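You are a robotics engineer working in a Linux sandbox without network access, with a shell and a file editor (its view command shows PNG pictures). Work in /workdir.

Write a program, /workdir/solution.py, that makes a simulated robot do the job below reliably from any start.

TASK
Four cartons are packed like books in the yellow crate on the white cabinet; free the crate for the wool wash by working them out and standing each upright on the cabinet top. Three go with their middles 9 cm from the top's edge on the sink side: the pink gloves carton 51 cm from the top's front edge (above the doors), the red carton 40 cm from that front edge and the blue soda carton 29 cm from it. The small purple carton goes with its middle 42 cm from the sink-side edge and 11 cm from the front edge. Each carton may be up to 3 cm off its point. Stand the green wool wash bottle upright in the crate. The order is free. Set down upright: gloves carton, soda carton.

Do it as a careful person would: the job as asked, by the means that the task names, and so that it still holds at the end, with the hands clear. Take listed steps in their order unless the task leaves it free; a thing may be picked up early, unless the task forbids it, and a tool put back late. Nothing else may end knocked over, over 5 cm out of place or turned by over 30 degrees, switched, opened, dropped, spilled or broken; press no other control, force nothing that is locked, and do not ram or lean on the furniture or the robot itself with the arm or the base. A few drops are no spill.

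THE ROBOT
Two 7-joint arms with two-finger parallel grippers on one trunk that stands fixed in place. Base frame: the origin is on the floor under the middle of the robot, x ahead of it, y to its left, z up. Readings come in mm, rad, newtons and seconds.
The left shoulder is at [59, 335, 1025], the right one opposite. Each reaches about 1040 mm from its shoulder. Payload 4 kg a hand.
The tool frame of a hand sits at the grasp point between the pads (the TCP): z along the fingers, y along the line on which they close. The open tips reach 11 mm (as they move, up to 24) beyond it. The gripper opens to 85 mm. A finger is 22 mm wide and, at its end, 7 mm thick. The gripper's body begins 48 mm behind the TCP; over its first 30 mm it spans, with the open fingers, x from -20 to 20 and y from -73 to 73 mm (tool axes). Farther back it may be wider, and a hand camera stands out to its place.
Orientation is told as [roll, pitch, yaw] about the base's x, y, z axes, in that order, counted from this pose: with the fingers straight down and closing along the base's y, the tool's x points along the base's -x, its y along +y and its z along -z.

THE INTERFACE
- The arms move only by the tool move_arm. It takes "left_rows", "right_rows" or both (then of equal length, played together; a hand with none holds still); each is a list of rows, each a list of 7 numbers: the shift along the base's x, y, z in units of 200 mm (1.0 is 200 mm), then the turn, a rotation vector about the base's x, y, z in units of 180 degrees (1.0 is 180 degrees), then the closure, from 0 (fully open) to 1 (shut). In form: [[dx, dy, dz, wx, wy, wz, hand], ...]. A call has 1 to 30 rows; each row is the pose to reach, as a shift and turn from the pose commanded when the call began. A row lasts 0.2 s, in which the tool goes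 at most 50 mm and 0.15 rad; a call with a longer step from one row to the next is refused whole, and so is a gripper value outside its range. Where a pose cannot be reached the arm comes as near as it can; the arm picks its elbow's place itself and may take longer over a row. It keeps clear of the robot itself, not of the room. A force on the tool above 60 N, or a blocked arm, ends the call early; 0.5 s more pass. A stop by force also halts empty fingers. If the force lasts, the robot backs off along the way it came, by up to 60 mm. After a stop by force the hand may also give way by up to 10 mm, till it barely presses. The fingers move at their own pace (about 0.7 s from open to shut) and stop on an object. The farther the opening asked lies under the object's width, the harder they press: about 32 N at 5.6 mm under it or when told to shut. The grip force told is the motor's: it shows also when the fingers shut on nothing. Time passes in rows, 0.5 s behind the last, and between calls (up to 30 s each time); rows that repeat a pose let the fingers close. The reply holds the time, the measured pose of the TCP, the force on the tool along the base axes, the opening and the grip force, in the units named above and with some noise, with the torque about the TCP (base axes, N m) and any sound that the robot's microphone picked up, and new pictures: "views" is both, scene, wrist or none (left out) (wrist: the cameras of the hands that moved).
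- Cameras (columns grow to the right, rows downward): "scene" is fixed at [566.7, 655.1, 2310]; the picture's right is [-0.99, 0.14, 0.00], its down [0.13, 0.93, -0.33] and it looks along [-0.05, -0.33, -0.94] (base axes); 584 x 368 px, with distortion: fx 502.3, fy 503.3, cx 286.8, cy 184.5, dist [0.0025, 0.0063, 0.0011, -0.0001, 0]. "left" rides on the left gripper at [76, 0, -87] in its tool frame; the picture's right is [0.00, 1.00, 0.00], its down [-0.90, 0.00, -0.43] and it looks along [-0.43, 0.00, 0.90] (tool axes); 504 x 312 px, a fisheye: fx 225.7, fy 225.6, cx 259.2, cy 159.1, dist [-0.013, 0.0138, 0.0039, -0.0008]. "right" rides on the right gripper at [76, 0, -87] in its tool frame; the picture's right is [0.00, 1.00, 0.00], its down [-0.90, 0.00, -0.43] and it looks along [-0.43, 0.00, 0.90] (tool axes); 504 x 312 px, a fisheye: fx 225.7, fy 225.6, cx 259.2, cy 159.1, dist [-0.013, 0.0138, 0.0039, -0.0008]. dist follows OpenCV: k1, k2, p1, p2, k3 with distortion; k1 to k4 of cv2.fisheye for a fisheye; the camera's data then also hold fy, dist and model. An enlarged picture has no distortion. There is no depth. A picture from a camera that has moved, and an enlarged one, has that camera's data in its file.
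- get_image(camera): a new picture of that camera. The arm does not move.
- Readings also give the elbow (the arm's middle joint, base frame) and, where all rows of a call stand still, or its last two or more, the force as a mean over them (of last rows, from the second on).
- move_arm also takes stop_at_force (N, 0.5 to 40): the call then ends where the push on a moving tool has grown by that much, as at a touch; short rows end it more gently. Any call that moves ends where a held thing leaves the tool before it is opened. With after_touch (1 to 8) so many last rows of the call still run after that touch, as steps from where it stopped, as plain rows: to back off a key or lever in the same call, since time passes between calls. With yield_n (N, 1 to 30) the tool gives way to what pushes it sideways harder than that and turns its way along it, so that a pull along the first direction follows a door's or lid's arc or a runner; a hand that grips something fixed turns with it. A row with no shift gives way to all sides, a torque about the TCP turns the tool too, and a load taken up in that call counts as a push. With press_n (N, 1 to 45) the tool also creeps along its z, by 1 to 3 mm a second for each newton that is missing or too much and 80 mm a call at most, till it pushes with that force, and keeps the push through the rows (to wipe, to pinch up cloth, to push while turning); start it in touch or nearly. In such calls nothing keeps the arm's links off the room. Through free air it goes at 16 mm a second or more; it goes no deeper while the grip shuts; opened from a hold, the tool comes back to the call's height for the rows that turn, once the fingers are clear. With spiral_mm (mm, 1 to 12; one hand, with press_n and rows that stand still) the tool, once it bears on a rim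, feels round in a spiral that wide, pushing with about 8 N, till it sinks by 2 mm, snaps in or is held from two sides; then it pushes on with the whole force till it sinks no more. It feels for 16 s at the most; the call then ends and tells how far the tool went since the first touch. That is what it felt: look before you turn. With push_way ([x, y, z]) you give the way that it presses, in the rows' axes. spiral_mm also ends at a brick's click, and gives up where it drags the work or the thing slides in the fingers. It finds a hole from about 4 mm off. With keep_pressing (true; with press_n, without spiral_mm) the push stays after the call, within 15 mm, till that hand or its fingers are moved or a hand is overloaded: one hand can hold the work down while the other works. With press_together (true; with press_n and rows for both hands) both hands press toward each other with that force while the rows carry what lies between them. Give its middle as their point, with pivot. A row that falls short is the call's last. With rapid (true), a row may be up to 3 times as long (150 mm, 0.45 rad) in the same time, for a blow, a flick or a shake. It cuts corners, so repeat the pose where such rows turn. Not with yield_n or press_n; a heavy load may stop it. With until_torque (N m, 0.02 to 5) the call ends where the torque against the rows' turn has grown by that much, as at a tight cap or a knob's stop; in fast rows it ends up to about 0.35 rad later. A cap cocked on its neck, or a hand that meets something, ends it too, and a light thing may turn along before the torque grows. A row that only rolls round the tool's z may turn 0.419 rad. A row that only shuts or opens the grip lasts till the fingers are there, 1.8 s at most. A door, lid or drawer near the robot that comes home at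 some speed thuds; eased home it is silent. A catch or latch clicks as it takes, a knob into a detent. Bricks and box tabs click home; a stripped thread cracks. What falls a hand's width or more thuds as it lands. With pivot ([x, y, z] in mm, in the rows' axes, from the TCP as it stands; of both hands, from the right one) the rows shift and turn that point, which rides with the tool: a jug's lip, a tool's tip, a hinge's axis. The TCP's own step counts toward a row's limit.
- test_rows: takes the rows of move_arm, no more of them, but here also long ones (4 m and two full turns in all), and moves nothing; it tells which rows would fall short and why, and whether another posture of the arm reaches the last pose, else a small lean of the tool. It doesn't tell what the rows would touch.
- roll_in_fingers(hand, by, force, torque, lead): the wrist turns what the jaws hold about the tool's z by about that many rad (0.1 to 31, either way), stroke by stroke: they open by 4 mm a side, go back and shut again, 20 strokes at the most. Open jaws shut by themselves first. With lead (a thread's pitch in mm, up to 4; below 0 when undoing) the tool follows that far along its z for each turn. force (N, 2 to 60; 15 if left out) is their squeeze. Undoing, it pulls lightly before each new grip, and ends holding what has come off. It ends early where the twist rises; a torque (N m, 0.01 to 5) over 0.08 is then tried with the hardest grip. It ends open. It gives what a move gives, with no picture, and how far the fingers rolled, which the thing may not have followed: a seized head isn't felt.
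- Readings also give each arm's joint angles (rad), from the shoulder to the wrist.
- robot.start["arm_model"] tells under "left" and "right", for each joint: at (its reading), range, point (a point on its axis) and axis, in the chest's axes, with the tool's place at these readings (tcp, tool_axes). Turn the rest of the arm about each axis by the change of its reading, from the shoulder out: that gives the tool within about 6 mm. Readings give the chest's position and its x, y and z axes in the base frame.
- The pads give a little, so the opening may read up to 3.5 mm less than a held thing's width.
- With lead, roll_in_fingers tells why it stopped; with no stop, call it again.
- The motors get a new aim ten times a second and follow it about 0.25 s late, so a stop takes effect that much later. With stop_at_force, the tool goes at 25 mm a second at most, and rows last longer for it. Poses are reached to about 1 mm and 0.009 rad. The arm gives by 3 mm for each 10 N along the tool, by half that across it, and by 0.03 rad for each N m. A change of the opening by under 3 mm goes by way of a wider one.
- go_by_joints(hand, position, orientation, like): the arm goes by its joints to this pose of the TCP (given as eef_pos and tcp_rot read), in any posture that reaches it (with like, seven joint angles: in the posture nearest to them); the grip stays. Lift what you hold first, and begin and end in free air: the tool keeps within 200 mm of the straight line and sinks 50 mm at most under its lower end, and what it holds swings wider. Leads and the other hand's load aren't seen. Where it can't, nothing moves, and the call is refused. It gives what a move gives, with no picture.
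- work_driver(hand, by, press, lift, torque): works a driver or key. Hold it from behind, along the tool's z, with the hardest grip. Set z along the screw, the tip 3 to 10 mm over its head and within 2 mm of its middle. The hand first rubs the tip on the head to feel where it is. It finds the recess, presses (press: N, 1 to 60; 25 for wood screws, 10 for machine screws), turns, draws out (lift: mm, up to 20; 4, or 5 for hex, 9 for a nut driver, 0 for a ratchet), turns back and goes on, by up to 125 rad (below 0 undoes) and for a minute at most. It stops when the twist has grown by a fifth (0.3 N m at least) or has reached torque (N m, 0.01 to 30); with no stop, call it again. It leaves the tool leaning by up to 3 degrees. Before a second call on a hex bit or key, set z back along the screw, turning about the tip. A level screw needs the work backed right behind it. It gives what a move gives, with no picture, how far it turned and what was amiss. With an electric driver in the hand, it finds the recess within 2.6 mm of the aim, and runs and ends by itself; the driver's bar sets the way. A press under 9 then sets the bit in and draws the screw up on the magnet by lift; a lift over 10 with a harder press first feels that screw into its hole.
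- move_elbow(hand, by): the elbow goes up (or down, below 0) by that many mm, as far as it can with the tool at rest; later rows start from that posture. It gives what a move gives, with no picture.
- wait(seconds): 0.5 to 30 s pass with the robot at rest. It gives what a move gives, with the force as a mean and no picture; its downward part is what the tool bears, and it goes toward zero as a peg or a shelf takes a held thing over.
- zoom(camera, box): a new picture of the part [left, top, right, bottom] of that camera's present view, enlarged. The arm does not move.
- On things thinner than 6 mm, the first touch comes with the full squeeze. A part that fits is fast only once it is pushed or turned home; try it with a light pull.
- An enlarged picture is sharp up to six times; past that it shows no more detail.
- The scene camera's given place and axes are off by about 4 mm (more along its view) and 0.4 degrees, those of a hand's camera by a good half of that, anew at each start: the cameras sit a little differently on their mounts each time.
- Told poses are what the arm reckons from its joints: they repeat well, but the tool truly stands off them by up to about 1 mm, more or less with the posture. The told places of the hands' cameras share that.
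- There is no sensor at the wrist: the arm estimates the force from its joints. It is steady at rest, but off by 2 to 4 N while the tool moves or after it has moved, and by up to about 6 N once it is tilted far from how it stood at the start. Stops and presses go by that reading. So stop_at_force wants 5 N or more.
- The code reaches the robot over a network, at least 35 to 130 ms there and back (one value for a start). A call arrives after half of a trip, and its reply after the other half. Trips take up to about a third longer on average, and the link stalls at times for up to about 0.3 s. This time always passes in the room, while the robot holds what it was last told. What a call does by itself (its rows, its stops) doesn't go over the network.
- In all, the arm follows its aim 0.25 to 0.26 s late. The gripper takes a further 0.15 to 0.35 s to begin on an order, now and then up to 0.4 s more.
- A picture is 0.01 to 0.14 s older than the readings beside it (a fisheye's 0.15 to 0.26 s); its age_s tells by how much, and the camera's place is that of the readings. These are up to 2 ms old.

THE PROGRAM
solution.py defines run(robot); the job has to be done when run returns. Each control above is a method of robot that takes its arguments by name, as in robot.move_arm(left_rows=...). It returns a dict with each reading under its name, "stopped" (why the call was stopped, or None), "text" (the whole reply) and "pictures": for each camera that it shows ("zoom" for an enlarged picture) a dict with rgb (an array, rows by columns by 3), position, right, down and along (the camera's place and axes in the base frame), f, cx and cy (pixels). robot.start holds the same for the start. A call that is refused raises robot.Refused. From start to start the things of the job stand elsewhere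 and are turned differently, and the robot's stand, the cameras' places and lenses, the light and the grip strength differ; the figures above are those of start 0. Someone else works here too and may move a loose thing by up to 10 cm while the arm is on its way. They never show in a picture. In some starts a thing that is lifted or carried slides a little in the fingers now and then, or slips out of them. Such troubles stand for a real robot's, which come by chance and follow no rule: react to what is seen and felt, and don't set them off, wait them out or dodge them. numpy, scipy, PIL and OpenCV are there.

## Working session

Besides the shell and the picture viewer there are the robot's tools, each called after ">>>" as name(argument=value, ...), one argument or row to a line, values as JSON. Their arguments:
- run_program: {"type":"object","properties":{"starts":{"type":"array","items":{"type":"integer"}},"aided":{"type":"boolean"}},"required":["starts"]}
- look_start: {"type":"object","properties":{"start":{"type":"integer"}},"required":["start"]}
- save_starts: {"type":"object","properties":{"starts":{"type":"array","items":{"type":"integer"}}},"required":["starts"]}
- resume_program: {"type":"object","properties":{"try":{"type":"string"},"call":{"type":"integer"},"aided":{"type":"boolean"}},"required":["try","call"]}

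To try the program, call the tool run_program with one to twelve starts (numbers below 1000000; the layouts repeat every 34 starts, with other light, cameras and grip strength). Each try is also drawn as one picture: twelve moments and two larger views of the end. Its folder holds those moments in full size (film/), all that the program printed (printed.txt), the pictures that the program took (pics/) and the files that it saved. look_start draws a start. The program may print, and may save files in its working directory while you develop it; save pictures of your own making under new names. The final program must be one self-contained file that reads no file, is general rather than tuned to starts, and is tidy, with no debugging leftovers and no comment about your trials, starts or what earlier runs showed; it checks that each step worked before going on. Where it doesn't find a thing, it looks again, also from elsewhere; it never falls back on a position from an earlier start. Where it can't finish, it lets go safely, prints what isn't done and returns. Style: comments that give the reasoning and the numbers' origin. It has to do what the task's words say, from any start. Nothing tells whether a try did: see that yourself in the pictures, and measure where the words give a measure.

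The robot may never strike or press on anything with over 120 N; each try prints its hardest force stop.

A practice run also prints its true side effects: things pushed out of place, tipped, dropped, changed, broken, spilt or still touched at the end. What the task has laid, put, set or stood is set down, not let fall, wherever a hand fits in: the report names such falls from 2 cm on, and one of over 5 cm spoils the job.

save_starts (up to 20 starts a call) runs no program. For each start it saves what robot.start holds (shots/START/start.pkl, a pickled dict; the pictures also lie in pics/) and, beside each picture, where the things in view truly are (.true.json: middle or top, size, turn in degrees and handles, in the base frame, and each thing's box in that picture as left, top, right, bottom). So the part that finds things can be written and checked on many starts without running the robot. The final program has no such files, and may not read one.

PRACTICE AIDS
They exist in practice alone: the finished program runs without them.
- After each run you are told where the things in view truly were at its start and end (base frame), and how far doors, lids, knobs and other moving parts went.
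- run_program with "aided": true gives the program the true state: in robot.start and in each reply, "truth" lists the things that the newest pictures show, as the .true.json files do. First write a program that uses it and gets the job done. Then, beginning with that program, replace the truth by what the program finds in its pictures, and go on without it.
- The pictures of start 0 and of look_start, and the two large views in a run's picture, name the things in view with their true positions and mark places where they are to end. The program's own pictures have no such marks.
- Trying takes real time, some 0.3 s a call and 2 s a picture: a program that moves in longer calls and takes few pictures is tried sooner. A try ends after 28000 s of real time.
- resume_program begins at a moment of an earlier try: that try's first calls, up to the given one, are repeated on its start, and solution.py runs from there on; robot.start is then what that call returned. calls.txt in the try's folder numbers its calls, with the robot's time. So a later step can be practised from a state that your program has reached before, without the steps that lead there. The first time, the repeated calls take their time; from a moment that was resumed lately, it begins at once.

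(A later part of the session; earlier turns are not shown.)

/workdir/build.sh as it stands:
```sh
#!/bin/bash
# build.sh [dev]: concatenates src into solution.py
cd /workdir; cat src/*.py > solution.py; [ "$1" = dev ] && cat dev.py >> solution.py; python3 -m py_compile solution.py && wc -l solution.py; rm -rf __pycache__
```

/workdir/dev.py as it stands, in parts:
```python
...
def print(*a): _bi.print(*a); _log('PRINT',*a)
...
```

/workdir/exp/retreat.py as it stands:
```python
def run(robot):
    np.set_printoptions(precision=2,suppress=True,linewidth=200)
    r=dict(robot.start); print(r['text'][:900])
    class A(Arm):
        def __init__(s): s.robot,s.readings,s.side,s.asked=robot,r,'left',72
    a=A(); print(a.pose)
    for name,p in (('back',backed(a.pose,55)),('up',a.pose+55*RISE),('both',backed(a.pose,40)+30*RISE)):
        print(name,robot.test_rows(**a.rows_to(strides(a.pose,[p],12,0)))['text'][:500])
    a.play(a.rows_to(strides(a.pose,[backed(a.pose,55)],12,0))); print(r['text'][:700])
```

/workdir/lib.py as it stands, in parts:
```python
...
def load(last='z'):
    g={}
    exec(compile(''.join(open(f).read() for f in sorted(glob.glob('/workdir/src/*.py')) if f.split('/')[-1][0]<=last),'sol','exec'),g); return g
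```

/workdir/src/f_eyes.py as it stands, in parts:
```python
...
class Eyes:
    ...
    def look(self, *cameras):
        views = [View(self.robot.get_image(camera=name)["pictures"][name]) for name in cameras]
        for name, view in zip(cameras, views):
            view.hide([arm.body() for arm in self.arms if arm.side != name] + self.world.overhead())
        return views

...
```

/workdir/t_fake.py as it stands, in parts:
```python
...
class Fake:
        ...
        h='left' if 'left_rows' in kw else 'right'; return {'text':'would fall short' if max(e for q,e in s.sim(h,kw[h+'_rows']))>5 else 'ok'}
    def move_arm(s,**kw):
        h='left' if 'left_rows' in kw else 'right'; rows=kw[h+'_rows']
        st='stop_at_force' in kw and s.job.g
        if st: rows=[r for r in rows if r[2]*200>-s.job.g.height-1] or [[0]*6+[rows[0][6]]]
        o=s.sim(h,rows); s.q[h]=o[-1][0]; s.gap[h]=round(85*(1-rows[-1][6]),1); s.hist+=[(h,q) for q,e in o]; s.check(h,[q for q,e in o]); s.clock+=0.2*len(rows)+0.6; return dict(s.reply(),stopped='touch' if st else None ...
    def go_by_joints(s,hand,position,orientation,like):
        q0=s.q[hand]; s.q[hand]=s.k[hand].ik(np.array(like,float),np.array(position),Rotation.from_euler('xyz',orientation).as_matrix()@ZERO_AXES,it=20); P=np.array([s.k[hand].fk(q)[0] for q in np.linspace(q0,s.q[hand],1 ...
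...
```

View /workdir/runs/028_start264/film.png

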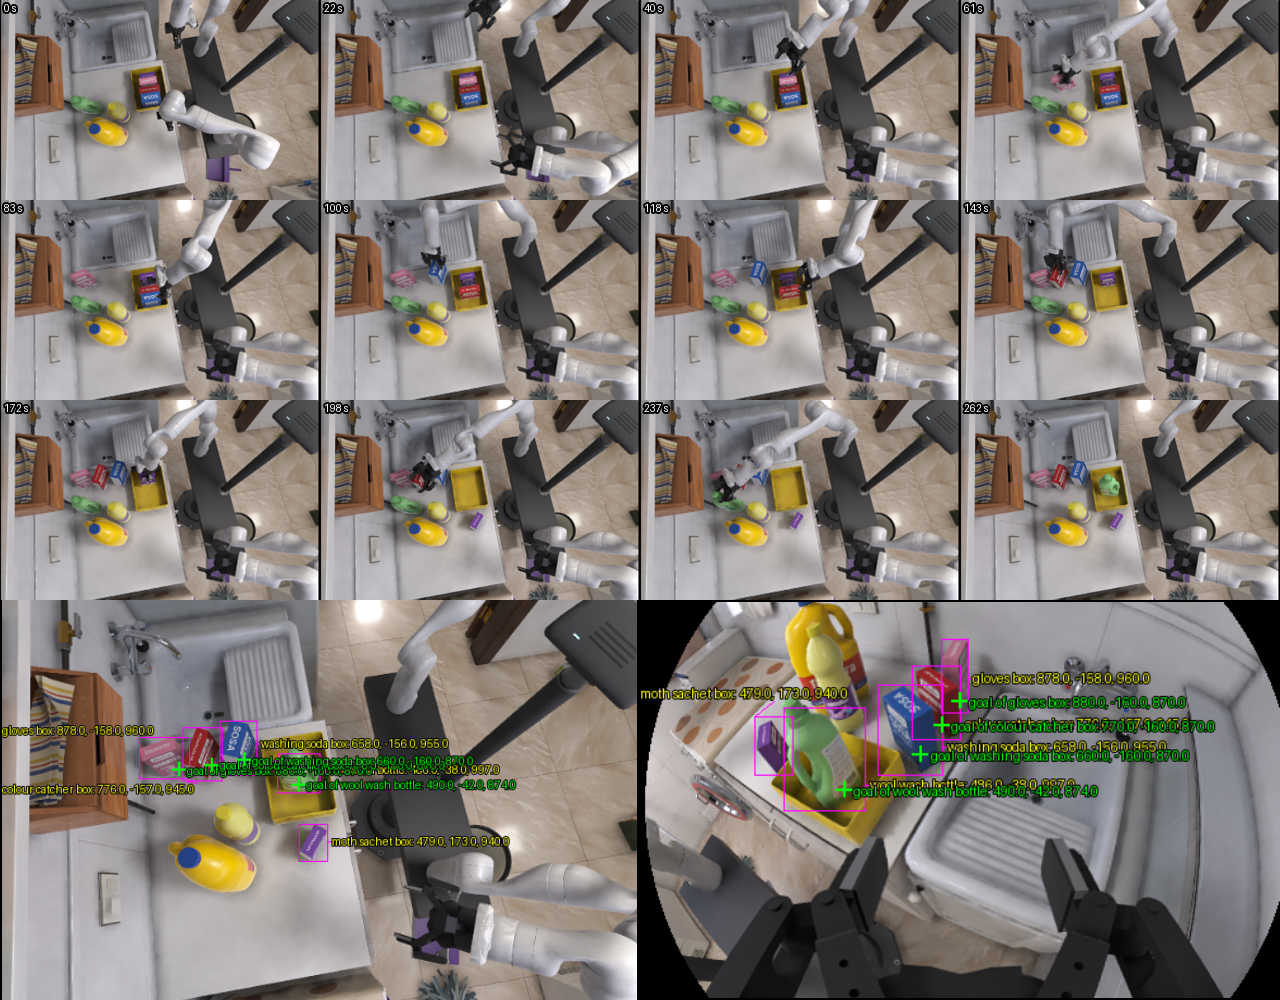

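>>> run_program(
  starts=[276,277,278,279,280,281,282,283,284,285,286],
)

```text
start 276: the program ran to its end; ended at 250 s after 155 calls; force stops 0; side effects: none; picture: runs/029_start276/film.png
truly, at the start (base frame, mm): gloves box middle [440.0, -55.0, 964.0], turned 0.0 degrees; white cabinet top top [620.0, 150.0, 870.0], turned -90.0 degrees; colour catcher box middle [440.0, -11.0, 949.0], turned 0.0 degrees; washing soda box middle [476.0, 55.0, 959.0], turned 0.0 degrees; moth sachet box middle [440.0, -99.0, 944.0], turned 0.0 degrees; wool wash bottle middle [873.0, -72.0, 993.0], turned -8.0 degrees; ammonia bottle cap middle [632.0, 91.0, 1179.0], turned -49.0 degrees; ammonia bottle middle [632.0, 91.0, 1028.0], turned -49.0 degrees; can crate middle [440.0, -43.0, 915.0], turned -90.0 degrees; bleach jug middle [708.0, 189.0, 1053.0], turned -35.0 degrees; bleach jug cap middle [707.0, 190.0, 1227.0], turned -35.0 degrees
truly, at the end (base frame, mm): gloves box middle [828.0, -167.0, 960.0], turned 13.0 degrees; white cabinet top top [620.0, 150.0, 870.0], turned -90.0 degrees; colour catcher box middle [726.0, -159.0, 945.0], turned 65.0 degrees; washing soda box middle [608.0, -162.0, 955.0], turned 68.0 degrees; moth sachet box middle [430.0, 171.0, 940.0], turned 54.0 degrees; wool wash bottle middle [436.0, -39.0, 997.0], turned -8.0 degrees; can crate top [440.0, -42.0, 874.0], turned -90.0 degrees; bleach jug cap middle [707.0, 190.0, 1227.0], turned -35.0 degrees; ammonia bottle cap middle [632.0, 91.0, 1179.0], turned -49.0 degrees
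truly, parts that move: hot tap turns from 0 (shut) to 120 (open) degrees: 0 at the start, 0 to 0 on the way, 0 at the end; gas cock turns from 90 (shut) to 0 (open) degrees: -0 at the start, -0 to -0 on the way, -0 at the end; washer wall switch turns from -7 (shut) to 7 (open) degrees: 7 at the start, 7 to 7 on the way, 7 at the end; cold tap turns from 0 (shut) to 120 (open) degrees: 0 at the start, 0 to 0 on the way, 0 at the end
Done: the cartons stand at their points and the wool wash in the crate.

start 277: the program ran to its end; ended at 244 s after 156 calls; force stops 0; side effects: none; picture: runs/029_start277/film.png
truly, at the start (base frame, mm): gloves box middle [490.0, -20.0, 964.0], turned 0.0 degrees; white cabinet top top [670.0, 150.0, 870.0], turned -90.0 degrees; colour catcher box middle [490.0, 24.0, 949.0], turned 0.0 degrees; washing soda box middle [490.0, 76.0, 959.0], turned 0.0 degrees; moth sachet box middle [490.0, -64.0, 944.0], turned 0.0 degrees; wool wash bottle middle [758.0, -19.0, 993.0], turned -107.0 degrees; ammonia bottle cap middle [682.0, 126.0, 1179.0], turned -49.0 degrees; can crate middle [490.0, -9.0, 915.0], turned -90.0 degrees; ammonia bottle middle [682.0, 126.0, 1028.0], turned -49.0 degrees; bleach jug cap middle [757.0, 225.0, 1227.0], turned -35.0 degrees; wool wash bottle cap middle [757.0, -23.0, 1128.0], turned -107.0 degrees
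truly, at the end (base frame, mm): gloves box middle [881.0, -158.0, 960.0], turned 12.0 degrees; white cabinet top top [670.0, 150.0, 870.0], turned -90.0 degrees; colour catcher box middle [777.0, -157.0, 945.0], turned 64.0 degrees; washing soda box middle [661.0, -160.0, 955.0], turned 66.0 degrees; moth sachet box middle [479.0, 178.0, 940.0], turned -11.0 degrees; wool wash bottle middle [495.0, 2.0, 997.0], turned -112.0 degrees; wool wash bottle cap middle [493.0, -3.0, 1132.0], turned -112.0 degrees; ammonia bottle cap middle [682.0, 126.0, 1179.0], turned -49.0 degrees
truly, parts that move: hot tap turns from 0 (shut) to 120 (open) degrees: 0 at the start, 0 to 0 on the way, 0 at the end; gas cock turns from 90 (shut) to 0 (open) degrees: -0 at the start, -0 to -0 on the way, -0 at the end; washer wall switch turns from -7 (shut) to 7 (open) degrees: 7 at the start, 7 to 7 on the way, 7 at the end; cold tap turns from 0 (shut) to 120 (open) degrees: 0 at the start, 0 to 0 on the way, 0 at the end
Done: the cartons stand at their points and the wool wash in the crate.

start 278: the program ran to its end; ended at 324 s after 207 calls; force stops 0; side effects: none; picture: runs/029_start278/film.png
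truly, at the start (base frame, mm): gloves box middle [409.0, -91.0, 964.0], turned 0.0 degrees; white cabinet top top [620.0, 150.0, 870.0], turned -90.0 degrees; colour catcher box middle [409.0, -47.0, 949.0], turned 0.0 degrees; washing soda box middle [450.0, 15.0, 959.0], turned 0.0 degrees; moth sachet box middle [409.0, -135.0, 944.0], turned 0.0 degrees; wool wash bottle middle [773.0, -79.0, 993.0], turned 2.0 degrees; can crate middle [410.0, -80.0, 915.0], turned -90.0 degrees; ammonia bottle cap middle [601.0, 55.0, 1179.0], turned -49.0 degrees; ammonia bottle middle [601.0, 55.0, 1028.0], turned -49.0 degrees; bleach jug cap middle [676.0, 154.0, 1227.0], turned -35.0 degrees; bleach jug middle [677.0, 153.0, 1053.0], turned -35.0 degrees; wool wash bottle cap middle [778.0, -79.0, 1128.0], turned 2.0 degrees
truly, at the end (base frame, mm): gloves box middle [830.0, -160.0, 960.0], turned 13.0 degrees; colour catcher box middle [726.0, -160.0, 945.0], turned 55.0 degrees; washing soda box middle [608.0, -158.0, 955.0], turned -62.0 degrees; moth sachet box middle [428.0, 169.0, 940.0], turned 54.0 degrees; wool wash bottle middle [406.0, -78.0, 997.0], turned -10.0 degrees; can crate top [410.0, -79.0, 874.0], turned -90.0 degrees; bleach jug cap middle [676.0, 154.0, 1227.0], turned -35.0 degrees; wool wash bottle cap middle [410.0, -79.0, 1132.0], turned -10.0 degrees; ammonia bottle cap middle [601.0, 55.0, 1179.0], turned -49.0 degrees
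truly, parts that move: gas cock turns from 90 (shut) to 0 (open) degrees: -0 at the start, -0 to -0 on the way, -0 at the end; hot tap turns from 0 (shut) to 120 (open) degrees: 0 at the start, 0 to 0 on the way, 0 at the end; washer wall switch turns from -7 (shut) to 7 (open) degrees: 7 at the start, 7 to 7 on the way, 7 at the end; cold tap turns from 0 (shut) to 120 (open) degrees: 0 at the start, 0 to 0 on the way, 0 at the end
Trouble: the blue soda carton slipped out of the fingers.
Done: the cartons stand at their points and the wool wash in the crate.

start 279: the program ran to its end; ended at 249 s after 154 calls; force stops 0; side effects: none; picture: runs/029_start279/film.png
truly, at the start (base frame, mm): gloves box middle [457.0, -41.0, 964.0], turned 0.0 degrees; white cabinet top top [670.0, 200.0, 870.0], turned -90.0 degrees; colour catcher box middle [457.0, 3.0, 949.0], turned 0.0 degrees; washing soda box middle [457.0, 55.0, 959.0], turned 0.0 degrees; moth sachet box middle [457.0, -85.0, 944.0], turned 0.0 degrees; wool wash bottle middle [946.0, 109.0, 993.0], turned -141.0 degrees; can crate middle [457.0, -30.0, 915.0], turned -90.0 degrees; ammonia bottle cap middle [649.0, 105.0, 1179.0], turned -49.0 degrees; ammonia bottle middle [649.0, 105.0, 1028.0], turned -49.0 degrees; bleach jug cap middle [724.0, 204.0, 1227.0], turned -35.0 degrees; bleach jug middle [725.0, 203.0, 1053.0], turned -35.0 degrees
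truly, at the end (base frame, mm): gloves box middle [883.0, -108.0, 960.0], turned 15.0 degrees; colour catcher box middle [774.0, -113.0, 945.0], turned 68.0 degrees; washing soda box middle [663.0, -109.0, 955.0], turned 61.0 degrees; moth sachet box middle [484.0, 222.0, 940.0], turned 53.0 degrees; wool wash bottle middle [463.0, -22.0, 997.0], turned -164.0 degrees; wool wash bottle cap middle [459.0, -24.0, 1132.0], turned -164.0 degrees
truly, parts that move: hot tap turns from 0 (shut) to 120 (open) degrees: 0 at the start, 0 to 0 on the way, 0 at the end; gas cock turns from 90 (shut) to 0 (open) degrees: -0 at the start, -0 to -0 on the way, -0 at the end; washer wall switch turns from -7 (shut) to 7 (open) degrees: 7 at the start, 7 to 7 on the way, 7 at the end; cold tap turns from 0 (shut) to 120 (open) degrees: 0 at the start, 0 to 0 on the way, 0 at the end
Done: the cartons stand at their points and the wool wash in the crate.

start 280: the program ran to its end; ended at 246 s after 156 calls; force stops 0; side effects: none; picture: runs/029_start280/film.png
truly, at the start (base frame, mm): gloves box middle [490.0, -88.0, 964.0], turned 0.0 degrees; white cabinet top top [670.0, 100.0, 870.0], turned -90.0 degrees; colour catcher box middle [490.0, -44.0, 949.0], turned 0.0 degrees; washing soda box middle [457.0, 21.0, 959.0], turned 0.0 degrees; moth sachet box middle [490.0, -132.0, 944.0], turned 0.0 degrees; wool wash bottle middle [831.0, -79.0, 993.0], turned 122.0 degrees; ammonia bottle cap middle [682.0, 58.0, 1179.0], turned -49.0 degrees; can crate middle [490.0, -77.0, 915.0], turned -90.0 degrees; ammonia bottle middle [682.0, 58.0, 1028.0], turned -49.0 degrees; bleach jug cap middle [757.0, 157.0, 1227.0], turned -35.0 degrees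; bleach jug middle [758.0, 156.0, 1053.0], turned -35.0 degrees
truly, at the end (base frame, mm): gloves box middle [878.0, -208.0, 960.0], turned 9.0 degrees; white cabinet top top [670.0, 100.0, 870.0], turned -90.0 degrees; colour catcher box middle [767.0, -214.0, 945.0], turned 70.0 degrees; washing soda box middle [658.0, -208.0, 955.0], turned 62.0 degrees; moth sachet box middle [478.0, 120.0, 940.0], turned 18.0 degrees; wool wash bottle middle [495.0, -80.0, 997.0], turned 114.0 degrees
truly, parts that move: hot tap turns from 0 (shut) to 120 (open) degrees: 0 at the start, 0 to 0 on the way, 0 at the end; gas cock turns from 90 (shut) to 0 (open) degrees: -0 at the start, -0 to -0 on the way, -0 at the end; washer wall switch turns from -7 (shut) to 7 (open) degrees: 7 at the start, 7 to 7 on the way, 7 at the end; cold tap turns from 0 (shut) to 120 (open) degrees: 0 at the start, 0 to 0 on the way, 0 at the end
Done: the cartons stand at their points and the wool wash in the crate.

start 281: the program ran to its end; ended at 495 s after 327 calls; force stops 0; side effects: wool wash was dropped, not set down; picture: runs/029_start281/film.png
truly, at the start (base frame, mm): gloves box middle [440.0, -36.0, 964.0], turned 0.0 degrees; white cabinet top top [620.0, 150.0, 870.0], turned -90.0 degrees; colour catcher box middle [440.0, 8.0, 949.0], turned 0.0 degrees; washing soda box middle [440.0, 60.0, 959.0], turned 0.0 degrees; moth sachet box middle [440.0, -80.0, 944.0], turned 0.0 degrees; wool wash bottle middle [754.0, -38.0, 993.0], turned 5.0 degrees; ammonia bottle cap middle [632.0, 110.0, 1179.0], turned -49.0 degrees; can crate middle [440.0, -25.0, 915.0], turned -90.0 degrees; ammonia bottle middle [632.0, 110.0, 1028.0],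 turned -49.0 degrees; bleach jug cap middle [707.0, 209.0, 1227.0], turned -35.0 degrees; bleach jug middle [708.0, 208.0, 1053.0], turned -35.0 degrees; wool wash bottle cap middle [759.0, -38.0, 1128.0], turned 5.0 degrees
truly, at the end (base frame, mm): gloves box middle [827.0, -155.0, 960.0], turned 13.0 degrees; white cabinet top top [620.0, 150.0, 870.0], turned -90.0 degrees; colour catcher box middle [724.0, -156.0, 945.0], turned 65.0 degrees; washing soda box middle [609.0, -158.0, 955.0], turned 68.0 degrees; moth sachet box middle [428.0, 172.0, 940.0], turned 14.0 degrees; wool wash bottle middle [664.0, 32.0, 999.0], turned -3.0 degrees; can crate top [440.0, -25.0, 874.0], turned -90.0 degrees; ammonia bottle cap middle [633.0, 111.0, 1179.0], turned -47.0 degrees; bleach jug cap middle [707.0, 209.0, 1227.0], turned -35.0 degrees
truly, parts that move: hot tap turns from 0 (shut) to 120 (open) degrees: 0 at the start, 0 to 0 on the way, 0 at the end; gas cock turns from 90 (shut) to 0 (open) degrees: -0 at the start, -0 to -0 on the way, -0 at the end; washer wall switch turns from -7 (shut) to 7 (open) degrees: 7 at the start, 7 to 7 on the way, 7 at the end; cold tap turns from 0 (shut) to 120 (open) degrees: 0 at the start, 0 to 0 on the way, 0 at the end
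Trouble: the pink gloves carton slipped out of the fingers.
Trouble: the blue soda carton has slid in the fingers.
Trouble: the wool wash bottle slipped out of the fingers.
Trouble: the wool wash bottle slipped out of the fingers.
Trouble: the wool wash bottle slipped out of the fingers.
Trouble: no clear way to move the wool wash bottle.
Trouble: no clear way to move the wool wash bottle.
Trouble: no clear way to move the wool wash bottle.
Not done: wool wash bottle.

start 282: the program ran to its end; ended at 254 s after 163 calls; force stops 0; side effects: none; picture: runs/029_start282/film.png
truly, at the start (base frame, mm): gloves box middle [540.0, 3.0, 964.0], turned 0.0 degrees; white cabinet top top [720.0, 200.0, 870.0], turned -90.0 degrees; colour catcher box middle [540.0, 47.0, 949.0], turned 0.0 degrees; washing soda box middle [573.0, 108.0, 959.0], turned 0.0 degrees; moth sachet box middle [540.0, -41.0, 944.0], turned 0.0 degrees; wool wash bottle middle [949.0, 93.0, 993.0], turned 4.0 degrees; can crate middle [540.0, 14.0, 915.0], turned -90.0 degrees; ammonia bottle cap middle [732.0, 149.0, 1179.0], turned -49.0 degrees; ammonia bottle middle [732.0, 149.0, 1028.0], turned -49.0 degrees; bleach jug cap middle [807.0, 248.0, 1227.0], turned -35.0 degrees; bleach jug middle [808.0, 247.0, 1053.0], turned -35.0 degrees
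truly, at the end (base frame, mm): gloves box middle [931.0, -109.0, 960.0], turned 14.0 degrees; white cabinet top top [720.0, 200.0, 870.0], turned -90.0 degrees; colour catcher box middle [827.0, -108.0, 945.0], turned 67.0 degrees; washing soda box middle [710.0, -109.0, 955.0], turned 69.0 degrees; moth sachet box middle [527.0, 222.0, 940.0], turned -13.0 degrees; wool wash bottle middle [539.0, 16.0, 997.0], turned -21.0 degrees; can crate top [540.0, 14.0, 874.0], turned -90.0 degrees
truly, parts that move: hot tap turns from 0 (shut) to 120 (open) degrees: 0 at the start, 0 to 0 on the way, 0 at the end; gas cock turns from 90 (shut) to 0 (open) degrees: -0 at the start, -0 to -0 on the way, -0 at the end; washer wall switch turns from -7 (shut) to 7 (open) degrees: 7 at the start, 7 to 7 on the way, 7 at the end; cold tap turns from 0 (shut) to 120 (open) degrees: 0 at the start, 0 to 0 on the way, 0 at the end
Done: the cartons stand at their points and the wool wash in the crate.

start 283: the program ran to its end; ended at 296 s after 183 calls; force stops 0; side effects: none; picture: runs/029_start283/film.png
truly, at the start (base frame, mm): gloves box middle [490.0, -84.0, 964.0], turned 0.0 degrees; white cabinet top top [670.0, 100.0, 870.0], turned -90.0 degrees; colour catcher box middle [490.0, -40.0, 949.0], turned 0.0 degrees; washing soda box middle [512.0, 23.0, 959.0], turned 0.0 degrees; moth sachet box middle [490.0, -128.0, 944.0], turned 0.0 degrees; wool wash bottle middle [947.0, 63.0, 993.0], turned -88.0 degrees; ammonia bottle cap middle [682.0, 62.0, 1179.0], turned -49.0 degrees; can crate middle [490.0, -73.0, 915.0], turned -90.0 degrees; ammonia bottle middle [682.0, 62.0, 1028.0], turned -49.0 degrees; bleach jug cap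 middle [757.0, 161.0, 1227.0], turned -35.0 degrees; bleach jug middle [758.0, 160.0, 1053.0], turned -35.0 degrees
truly, at the end (base frame, mm): gloves box middle [879.0, -204.0, 960.0], turned 9.0 degrees; white cabinet top top [670.0, 100.0, 870.0], turned -90.0 degrees; colour catcher box middle [769.0, -210.0, 945.0], turned 71.0 degrees; washing soda box middle [659.0, -203.0, 955.0], turned 62.0 degrees; moth sachet box middle [478.0, 126.0, 940.0], turned 18.0 degrees; wool wash bottle middle [507.0, -62.0, 997.0], turned -108.0 degrees; can crate top [491.0, -64.0, 874.0], turned -90.0 degrees
truly, parts that move: hot tap turns from 0 (shut) to 120 (open) degrees: 0 at the start, 0 to 0 on the way, 0 at the end; gas cock turns from 90 (shut) to 0 (open) degrees: -0 at the start, -0 to -0 on the way, -0 at the end; washer wall switch turns from -7 (shut) to 7 (open) degrees: 7 at the start, 7 to 7 on the way, 7 at the end; cold tap turns from 0 (shut) to 120 (open) degrees: 0 at the start, 0 to 0 on the way, 0 at the end
Trouble: the blue soda carton has slid in the fingers.
Done: the cartons stand at their points and the wool wash in the crate.

start 284: the program ran to its end; ended at 299 s after 190 calls; force stops 0; side effects: none; picture: runs/029_start284/film.png
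truly, at the start (base frame, mm): gloves box middle [414.0, -91.0, 964.0], turned 0.0 degrees; white cabinet top top [620.0, 150.0, 870.0], turned -90.0 degrees; colour catcher box middle [414.0, -47.0, 949.0], turned 0.0 degrees; washing soda box middle [389.0, 14.0, 959.0], turned 0.0 degrees; moth sachet box middle [414.0, -135.0, 944.0], turned 0.0 degrees; wool wash bottle middle [708.0, -18.0, 993.0], turned -35.0 degrees; ammonia bottle cap middle [606.0, 55.0, 1179.0], turned -49.0 degrees; ammonia bottle middle [606.0, 55.0, 1028.0], turned -49.0 degrees; can crate middle [414.0, -80.0, 915.0], turned -90.0 degrees; bleach jug middle [682.0, 153.0, 1053.0], turned -35.0 degrees; bleach jug cap middle [681.0, 154.0, 1227.0], turned -35.0 degrees; wool wash bottle cap middle [712.0, -20.0, 1128.0], turned -35.0 degrees
truly, at the end (base frame, mm): gloves box middle [829.0, -155.0, 960.0], turned 13.0 degrees; colour catcher box middle [725.0, -155.0, 945.0], turned 65.0 degrees; washing soda box middle [608.0, -157.0, 955.0], turned 68.0 degrees; moth sachet box middle [427.0, 172.0, 940.0], turned 54.0 degrees; wool wash bottle middle [410.0, -73.0, 997.0], turned -97.0 degrees; wool wash bottle cap middle [410.0, -77.0, 1132.0], turned -97.0 degrees; bleach jug cap middle [681.0, 154.0, 1227.0], turned -35.0 degrees; ammonia bottle cap middle [606.0, 55.0, 1179.0], turned -49.0 degrees
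truly, parts that move: hot tap turns from 0 (shut) to 120 (open) degrees: 0 at the start, 0 to 0 on the way, 0 at the end; gas cock turns from 90 (shut) to 0 (open) degrees: -0 at the start, -0 to -0 on the way, -0 at the end; washer wall switch turns from -7 (shut) to 7 (open) degrees: 7 at the start, 7 to 7 on the way, 7 at the end; cold tap turns from 0 (shut) to 120 (open) degrees: 0 at the start, 0 to 0 on the way, 0 at the end
Trouble: the wool wash bottle slipped out of the fingers.
Trouble: the wool wash bottle slipped out of the fingers.
Done: the cartons stand at their points and the wool wash in the crate.

start 285: the program ran to its end; ended at 242 s after 154 calls; force stops 0; side effects: none; picture: runs/029_start285/film.png
truly, at the start (base frame, mm): gloves box middle [440.0, -33.0, 964.0], turned 0.0 degrees; white cabinet top top [620.0, 150.0, 870.0], turned -90.0 degrees; colour catcher box middle [440.0, 11.0, 949.0], turned 0.0 degrees; washing soda box middle [445.0, 71.0, 959.0], turned 0.0 degrees; moth sachet box middle [440.0, -77.0, 944.0], turned 0.0 degrees; wool wash bottle middle [681.0, -19.0, 993.0], turned -175.0 degrees; ammonia bottle cap middle [632.0, 113.0, 1179.0], turned -49.0 degrees; can crate middle [440.0, -22.0, 915.0], turned -90.0 degrees; ammonia bottle middle [632.0, 113.0, 1028.0], turned -49.0 degrees; wool wash bottle cap middle [676.0, -20.0, 1128.0], turned -175.0 degrees; bleach jug cap middle [707.0, 212.0, 1227.0], turned -35.0 degrees; bleach jug middle [708.0, 211.0, 1053.0], turned -35.0 degrees
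truly, at the end (base frame, mm): gloves box middle [829.0, -160.0, 960.0], turned 13.0 degrees; white cabinet top top [620.0, 150.0, 870.0], turned -90.0 degrees; colour catcher box middle [727.0, -161.0, 945.0], turned 64.0 degrees; washing soda box middle [609.0, -161.0, 955.0], turned 67.0 degrees; moth sachet box middle [430.0, 169.0, 940.0], turned 13.0 degrees; wool wash bottle middle [446.0, -17.0, 997.0], turned 176.0 degrees; can crate top [440.0, -22.0, 874.0], turned -90.0 degrees; ammonia bottle cap middle [632.0, 113.0, 1179.0], turned -49.0 degrees; bleach jug cap middle [707.0, 212.0, 1227.0], turned -35.0 degrees; wool wash bottle cap middle [441.0, -17.0, 1132.0], turned 176.0 degrees
truly, parts that move: hot tap turns from 0 (shut) to 120 (open) degrees: 0 at the start, 0 to 0 on the way, 0 at the end; gas cock turns from 90 (shut) to 0 (open) degrees: -0 at the start, -0 to -0 on the way, -0 at the end; washer wall switch turns from -7 (shut) to 7 (open) degrees: 7 at the start, 7 to 7 on the way, 7 at the end; cold tap turns from 0 (shut) to 120 (open) degrees: 0 at the start, 0 to 0 on the way, 0 at the end
Done: the cartons stand at their points and the wool wash in the crate.

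start 286: the program ran to its end; ended at 251 s after 157 calls; force stops 0; side effects: none; picture: runs/029_start286/film.png
truly, at the start (base frame, mm): gloves box middle [422.0, 9.0, 964.0], turned 0.0 degrees; white cabinet top top [620.0, 250.0, 870.0], turned -90.0 degrees; colour catcher box middle [422.0, 53.0, 949.0], turned 0.0 degrees; washing soda box middle [422.0, 105.0, 959.0], turned 0.0 degrees; moth sachet box middle [422.0, -35.0, 944.0], turned 0.0 degrees; wool wash bottle middle [885.0, 155.0, 993.0], turned -180.0 degrees; ammonia bottle cap middle [614.0, 155.0, 1179.0], turned -49.0 degrees; ammonia bottle middle [614.0, 155.0, 1028.0], turned -49.0 degrees; can crate middle [422.0, 20.0, 915.0], turned -90.0 degrees; bleach jug middle [690.0, 253.0, 1053.0], turned -35.0 degrees; bleach jug cap middle [689.0, 254.0, 1227.0], turned -35.0 degrees
truly, at the end (base frame, mm): gloves box middle [833.0, -57.0, 960.0], turned 20.0 degrees; white cabinet top top [620.0, 250.0, 870.0], turned -90.0 degrees; colour catcher box middle [731.0, -57.0, 945.0], turned 53.0 degrees; washing soda box middle [613.0, -56.0, 955.0], turned -65.0 degrees; moth sachet box middle [431.0, 274.0, 940.0], turned -9.0 degrees; wool wash bottle middle [420.0, 20.0, 997.0], turned 138.0 degrees; wool wash bottle cap middle [417.0, 23.0, 1132.0], turned 138.0 degrees; bleach jug cap middle [689.0, 254.0, 1227.0], turned -35.0 degrees; ammonia bottle cap middle [614.0, 155.0, 1179.0], turned -49.0 degrees
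truly, parts that move: hot tap turns from 0 (shut) to 120 (open) degrees: 0 at the start, 0 to 0 on the way, 0 at the end; gas cock turns from 90 (shut) to 0 (open) degrees: -0 at the start, -0 to -0 on the way, -0 at the end; washer wall switch turns from -7 (shut) to 7 (open) degrees: 7 at the start, 7 to 7 on the way, 7 at the end; cold tap turns from 0 (shut) to 120 (open) degrees: 0 at the start, 0 to 0 on the way, 0 at the end
Done: the cartons stand at their points and the wool wash in the crate.
```

View /workdir/runs/029_start281/film.png

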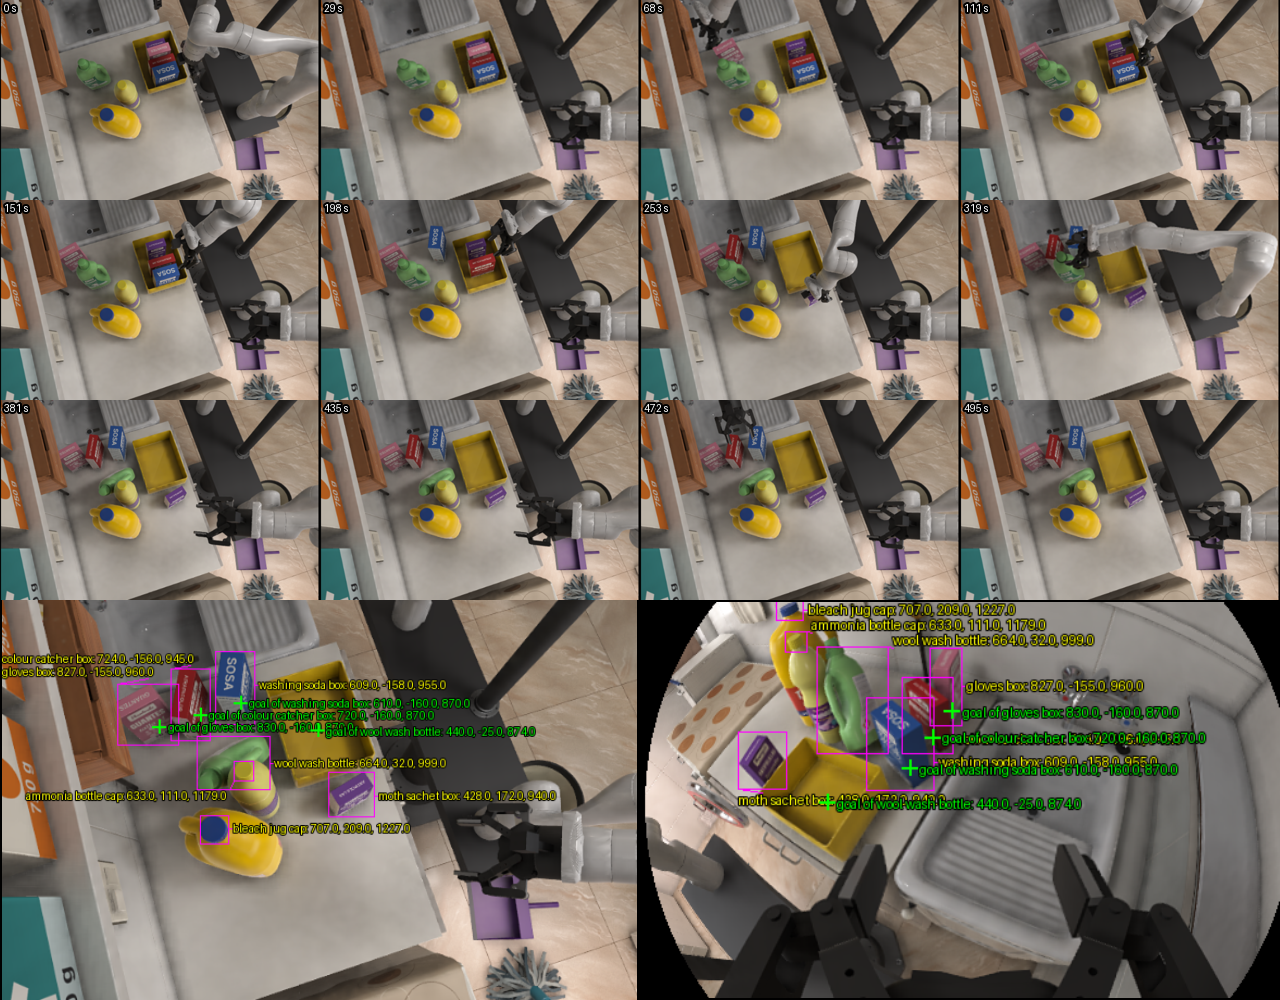

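```bash
cd /workdir; sed -n 165,290p runs/029_start281/calls.txt | sed 's/ s / /; s/move_arm/M/; s/get_image/I/; s/go_by_joints/J/; s/test_rows/T/' | paste -sd'|' | fold -w 220; ls runs/029_start281/pics | grep png | tail -75 | sed 's/.png//' | paste -sd' '; cat mont.py
```

```text
165 243.9 M|166 244.0 I|167 246.8 M|168 246.9 I|169 252.9 M|170 253.0 I|171 253.3 I|172 253.4 I|173 256.5 M|174 257.6 M|175 257.7 T|176 259.5 M|177 259.5 I|178 261.3 M|179 261.4 I|180 264.7 M|181 266.3 J|182 268.8 T|183 
270.8 M|184 270.9 I|185 271.0 I|186 271.1 I|187 273.1 M|188 273.2 I|189 276.4 M|190 278.2 M|191 283.2 M|192 284.6 M|193 284.6 T|194 286.4 M|195 286.5 I|196 288.1 M|197 288.1 I|198 291.2 M|199 294.4 J|200 297.9 J|201 300.
2 T|202 302.0 M|203 302.0 I|204 302.1 I|205 302.2 I|206 304.1 M|207 304.1 I|208 307.3 M|209 309.2 M|210 314.0 M|211 316.9 M|212 318.8 M|213 318.9 T|214 320.7 M|215 320.8 I|216 322.4 M|217 322.5 I|218 325.3 M|219 328.8 J|
220 331.9 J|221 333.8 T|222 336.2 M|223 336.3 I|224 336.4 I|225 336.5 I|226 338.4 M|227 338.5 I|228 341.7 M|229 343.7 M|230 347.1 M|231 350.4 M|232 351.7 M|233 351.8 T|234 353.5 M|235 353.6 I|236 355.2 M|237 355.3 I|238 
358.1 J|239 360.6 T|240 363.8 M|241 363.9 I|242 364.0 I|243 364.1 I|244 367.8 M|245 370.9 J|246 372.7 J|247 375.5 J|248 375.5 I|249 375.6 I|250 377.9 J|251 380.9 J|252 381.0 I|253 381.1 I|254 381.2 I|255 385.1 J|256 389.
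2 J|257 391.6 T|258 394.6 M|259 394.6 I|260 394.7 I|261 394.8 I|262 399.2 M|263 400.3 J|264 402.3 T|265 404.9 M|266 405.0 I|267 405.1 I|268 405.2 I|269 407.4 M|270 407.5 I|271 411.1 M|272 411.9 J|273 414.3 T|274 417.5 M|
275 417.6 I|276 417.7 I|277 417.8 I|278 421.3 M|279 424.4 J|280 426.1 J|281 428.9 J|282 429.0 I|283 429.1 I|284 431.4 J|285 434.4 J|286 434.4 I|287 434.6 I|288 434.7 I|289 438.4 J|290 442.6 J
169_left 170_scene 173_right 177_right 179_right 185_right 186_left 187_scene 189_right 192_right 194_right 197_right 198_left 199_scene 204_right 206_right 212_right 213_left 214_scene 216_right 224_right 226_right 233_left 234_right 235_scene 237_left 246_left 248_left 255_right 256_left 257_scene 259_right 267_right 270_right 274_right 275_left 276_scene 281_left 282_right 285_left 286_right 287_scene 292_right 293_left 294_scene 299_right 300_left 301_scene 303_right 308_right 309_left 310_scene 315_left 316_right 319_left 320_right 321_scene 326_right 327_left 328_scene 333_right 334_left 335_scene 337_right 342_right 343_left 344_scene 349_left 350_right 353_left 354_right 355_scene 358_left 359_right 360_scene
import sys,cv2,numpy as np
def mont(ims,cols):
    h=max(i.shape[0] for i in ims); w=max(i.shape[1] for i in ims)
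    rows=(len(ims)+cols-1)//cols
    M=np.zeros((rows*h,cols*w,3),np.uint8)
    for i,im in enumerate(ims): M[i//cols*h:i//cols*h+im.shape[0],i%cols*w:i%cols*w+im.shape[1]]=im
    return M
if __name__=='__main__':
    out,cols,d=sys.argv[1],int(sys.argv[2]),sys.argv[3]
    ims=[]
    for n in sys.argv[4:]:
        im=cv2.imread(f'{d}/{n}.png'); cv2.putText(im,n,(5,18),0,0.6,(0,0,255),2); ims.append(im)
    cv2.imwrite(out,mont(ims,cols))
```

```bash
cd /workdir && python3 mont.py v/m281.png 3 runs/029_start281/pics 216_right 224_right 237_left 246_left 259_right 267_right && ./build.sh dev
```

```text
1712 solution.py
```

View /workdir/v/m281.png

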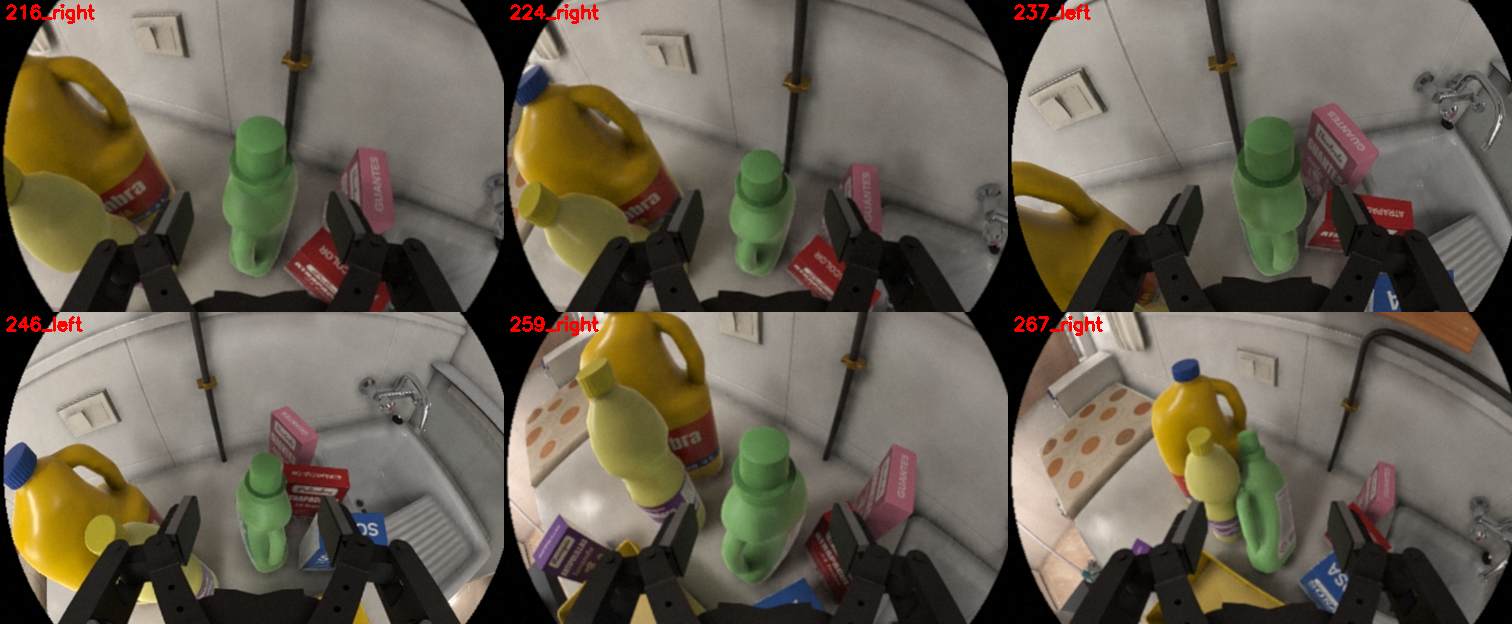

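>>> run_program(
  starts=[281,284],
  aided=true,
)

```text
start 281: the program ran to its end; ended at 289 s after 186 calls; force stops 0; side effects: none; picture: runs/030_start281/film.png
truly, at the start (base frame, mm): gloves box middle [440.0, -36.0, 964.0], turned 0.0 degrees; white cabinet top top [620.0, 150.0, 870.0], turned -90.0 degrees; colour catcher box middle [440.0, 8.0, 949.0], turned 0.0 degrees; washing soda box middle [440.0, 60.0, 959.0], turned 0.0 degrees; moth sachet box middle [440.0, -80.0, 944.0], turned 0.0 degrees; wool wash bottle middle [754.0, -38.0, 993.0], turned 5.0 degrees; ammonia bottle cap middle [632.0, 110.0, 1179.0], turned -49.0 degrees; can crate middle [440.0, -25.0, 915.0], turned -90.0 degrees; ammonia bottle middle [632.0, 110.0, 1028.0], turned -49.0 degrees; bleach jug cap middle [707.0, 209.0, 1227.0], turned -35.0 degrees; bleach jug middle [708.0, 208.0, 1053.0], turned -35.0 degrees; wool wash bottle cap middle [759.0, -38.0, 1128.0], turned 5.0 degrees
truly, at the end (base frame, mm): gloves box middle [826.0, -157.0, 960.0], turned 13.0 degrees; white cabinet top top [620.0, 150.0, 870.0], turned -90.0 degrees; colour catcher box middle [722.0, -156.0, 945.0], turned 66.0 degrees; washing soda box middle [605.0, -158.0, 955.0], turned 68.0 degrees; moth sachet box middle [424.0, 172.0, 940.0], turned -14.0 degrees; wool wash bottle middle [448.0, -15.0, 997.0], turned -3.0 degrees; can crate top [440.0, -25.0, 874.0], turned -90.0 degrees; ammonia bottle cap middle [632.0, 110.0, 1179.0], turned -49.0 degrees; bleach jug cap middle [707.0, 209.0, 1227.0], turned -35.0 degrees; wool wash bottle cap middle [453.0, -16.0, 1132.0], turned -3.0 degrees
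truly, parts that move: hot tap turns from 0 (shut) to 120 (open) degrees: 0 at the start, 0 to 0 on the way, 0 at the end; gas cock turns from 90 (shut) to 0 (open) degrees: -0 at the start, -0 to -0 on the way, -0 at the end; washer wall switch turns from -7 (shut) to 7 (open) degrees: 7 at the start, 7 to 7 on the way, 7 at the end; cold tap turns from 0 (shut) to 120 (open) degrees: 0 at the start, 0 to 0 on the way, 0 at the end
Trouble: the blue soda carton has slid in the fingers.
Done: the cartons stand at their points and the wool wash in the crate.

start 284: the program ran to its end; ended at 369 s after 236 calls; force stops 0; side effects: none; picture: runs/030_start284/film.png
truly, at the start (base frame, mm): gloves box middle [414.0, -91.0, 964.0], turned 0.0 degrees; white cabinet top top [620.0, 150.0, 870.0], turned -90.0 degrees; colour catcher box middle [414.0, -47.0, 949.0], turned 0.0 degrees; washing soda box middle [389.0, 14.0, 959.0], turned 0.0 degrees; moth sachet box middle [414.0, -135.0, 944.0], turned 0.0 degrees; wool wash bottle middle [708.0, -18.0, 993.0], turned -35.0 degrees; ammonia bottle cap middle [606.0, 55.0, 1179.0], turned -49.0 degrees; ammonia bottle middle [606.0, 55.0, 1028.0], turned -49.0 degrees; can crate middle [414.0, -80.0, 915.0], turned -90.0 degrees; bleach jug middle [682.0, 153.0, 1053.0], turned -35.0 degrees; bleach jug cap middle [681.0, 154.0, 1227.0], turned -35.0 degrees; wool wash bottle cap middle [712.0, -20.0, 1128.0], turned -35.0 degrees
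truly, at the end (base frame, mm): gloves box middle [830.0, -155.0, 960.0], turned 13.0 degrees; colour catcher box middle [725.0, -155.0, 945.0], turned 55.0 degrees; washing soda box middle [609.0, -156.0, 955.0], turned 68.0 degrees; moth sachet box middle [428.0, 173.0, 940.0], turned 54.0 degrees; wool wash bottle middle [411.0, -73.0, 997.0], turned -86.0 degrees; wool wash bottle cap middle [411.0, -78.0, 1132.0], turned -86.0 degrees; bleach jug cap middle [681.0, 154.0, 1227.0], turned -35.0 degrees; ammonia bottle cap middle [606.0, 55.0, 1179.0], turned -49.0 degrees
truly, parts that move: hot tap turns from 0 (shut) to 120 (open) degrees: 0 at the start, 0 to 0 on the way, 0 at the end; gas cock turns from 90 (shut) to 0 (open) degrees: -0 at the start, -0 to -0 on the way, -0 at the end; washer wall switch turns from -7 (shut) to 7 (open) degrees: 7 at the start, 7 to 7 on the way, 7 at the end; cold tap turns from 0 (shut) to 120 (open) degrees: 0 at the start, 0 to 0 on the way, 0 at the end
Trouble: the blue soda carton slipped out of the fingers.
Trouble: the blue soda carton has slid in the fingers.
Trouble: the red carton has slid in the fingers.
Done: the cartons stand at their points and the wool wash in the crate.
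```

```bash
cd /workdir && ./build.sh && cmp solution.py /tmp/solution_028.py; for s in 281 284; do echo == $s; grep -E "bottle/(grasp|lift|set_down)| bottle [rl] " runs/030_start$s/log.txt | cut -c1-110; done; python3 - <<'E'
# bottle: grip force against slip-outs, over all logged runs
import glob,pickle,numpy as np
rows=[]
for d in sorted(glob.glob('/workdir/runs/0*')):
    if int(d.split('/')[-1][:3]) not in (12,15,16,18,20,22,23,24,30): continue
    try: L=pickle.load(open(d+'/log.pkl','rb'))
    except Exception: continue
    cur=None
    for tag,r in L:
        if tag=='bottle/grasp' and 'left_gripper_force' in r:
            h=max(('left','right'),key=lambda h:r[h+'_gripper_force'])
            if r[h+'_gripper_force']>5: cur=[r[h+'_gripper_force'],r[h+'_finger_gap'],0]; rows.append(cur)
        if cur and tag.startswith('bottle') and 'left the tool' in (r.get('stopped') or ''): cur[2]=1
R=np.array(rows)
for a,b in((0,21),(21,27),(27,33),(33,50)):
    m=(R[:,0]>=a)&(R[:,0]<b); print('grip',a,b,'n',m.sum(),'slips',int(R[m,2].sum()))
E
```

```text
1646 solution.py
== 281
258.7 #168 bottle/grasp r 12 [ 749  -43 1118] 23/60 F [ 0  0 -2] g 78.0 0.0 q [ 0.4  0.5  0.   1.5 -0.2  0.1  
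260.6 #169 bottle/grasp r 1 [ 749  -43 1118] 23/60 F [2 1 0] g 48.9 33.3 q [ 0.4  0.5  0.   1.5 -0.2  0.1  0.2
265.6 #170 bottle/lift r 5 [ 750  -43 1158] 23/60 F [  3   0 -11] g 48.9 33.3 q [ 0.4  0.4  0.1  1.4 -0.2  0.2
271.8 #171 bottle r 26 [ 434  -25 1244] 19/60 F [ 1  0 -9] g 48.9 32.9 q [ 1.1 -0.2  0.   1.9  1.   0.8 -1.2] 
273.9 #174 bottle/set_down r 5 [ 434  -24 1162] 19/60 F [  2  -1 -11] g 48.3 33.0 q [ 1.  -0.1 -0.   2.1  1.2 
277.1 #175 bottle/set_down r 14 [ 434  -24 1124] 19/60 F [ 1 -1 -8] g 48.3 32.9 q [ 1.  -0.  -0.1  2.2  1.4  0
== 284
338.9 #218 bottle/grasp r 12 [ 709  -26 1118] 66/60 F [1 2 1] g 78.7 0.0 q [ 0.   0.6 -0.1  1.3 -1.1  0.9  1.6
340.5 #219 bottle/grasp r 1 [ 709  -27 1119] 66/60 F [3 0 3] g 48.0 27.8 q [ 0.   0.6 -0.1  1.3 -1.1  0.9  1.6
345.2 #220 bottle/lift r 5 [ 709  -27 1158] 66/60 F [ 2  1 -8] g 48.0 27.3 q [ 0.1  0.6 -0.1  1.2 -1.   1.   1
352.5 #221 bottle r 29 [ 404  -79 1246] 16/60 F [ 0  0 -8] g 48.0 27.0 q [ 0.2 -0.4 -0.6  1.9  0.5  0.6 -0.8] 
354.6 #224 bottle/set_down r 5 [ 405  -80 1163] 16/60 F [ 0  0 -9] g 48.0 27.6 q [-0.1 -0.4 -0.8  2.2  0.6  0.
357.8 #225 bottle/set_down r 14 [ 404  -80 1123] 16/60 F [ 0 -1 -6] g 48.0 27.2 q [-0.3 -0.4 -1.   2.3  0.6  0
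grip 0 21 n 12 slips 3
grip 21 27 n 19 slips 2
grip 27 33 n 26 slips 2
grip 33 50 n 34 slips 2
```

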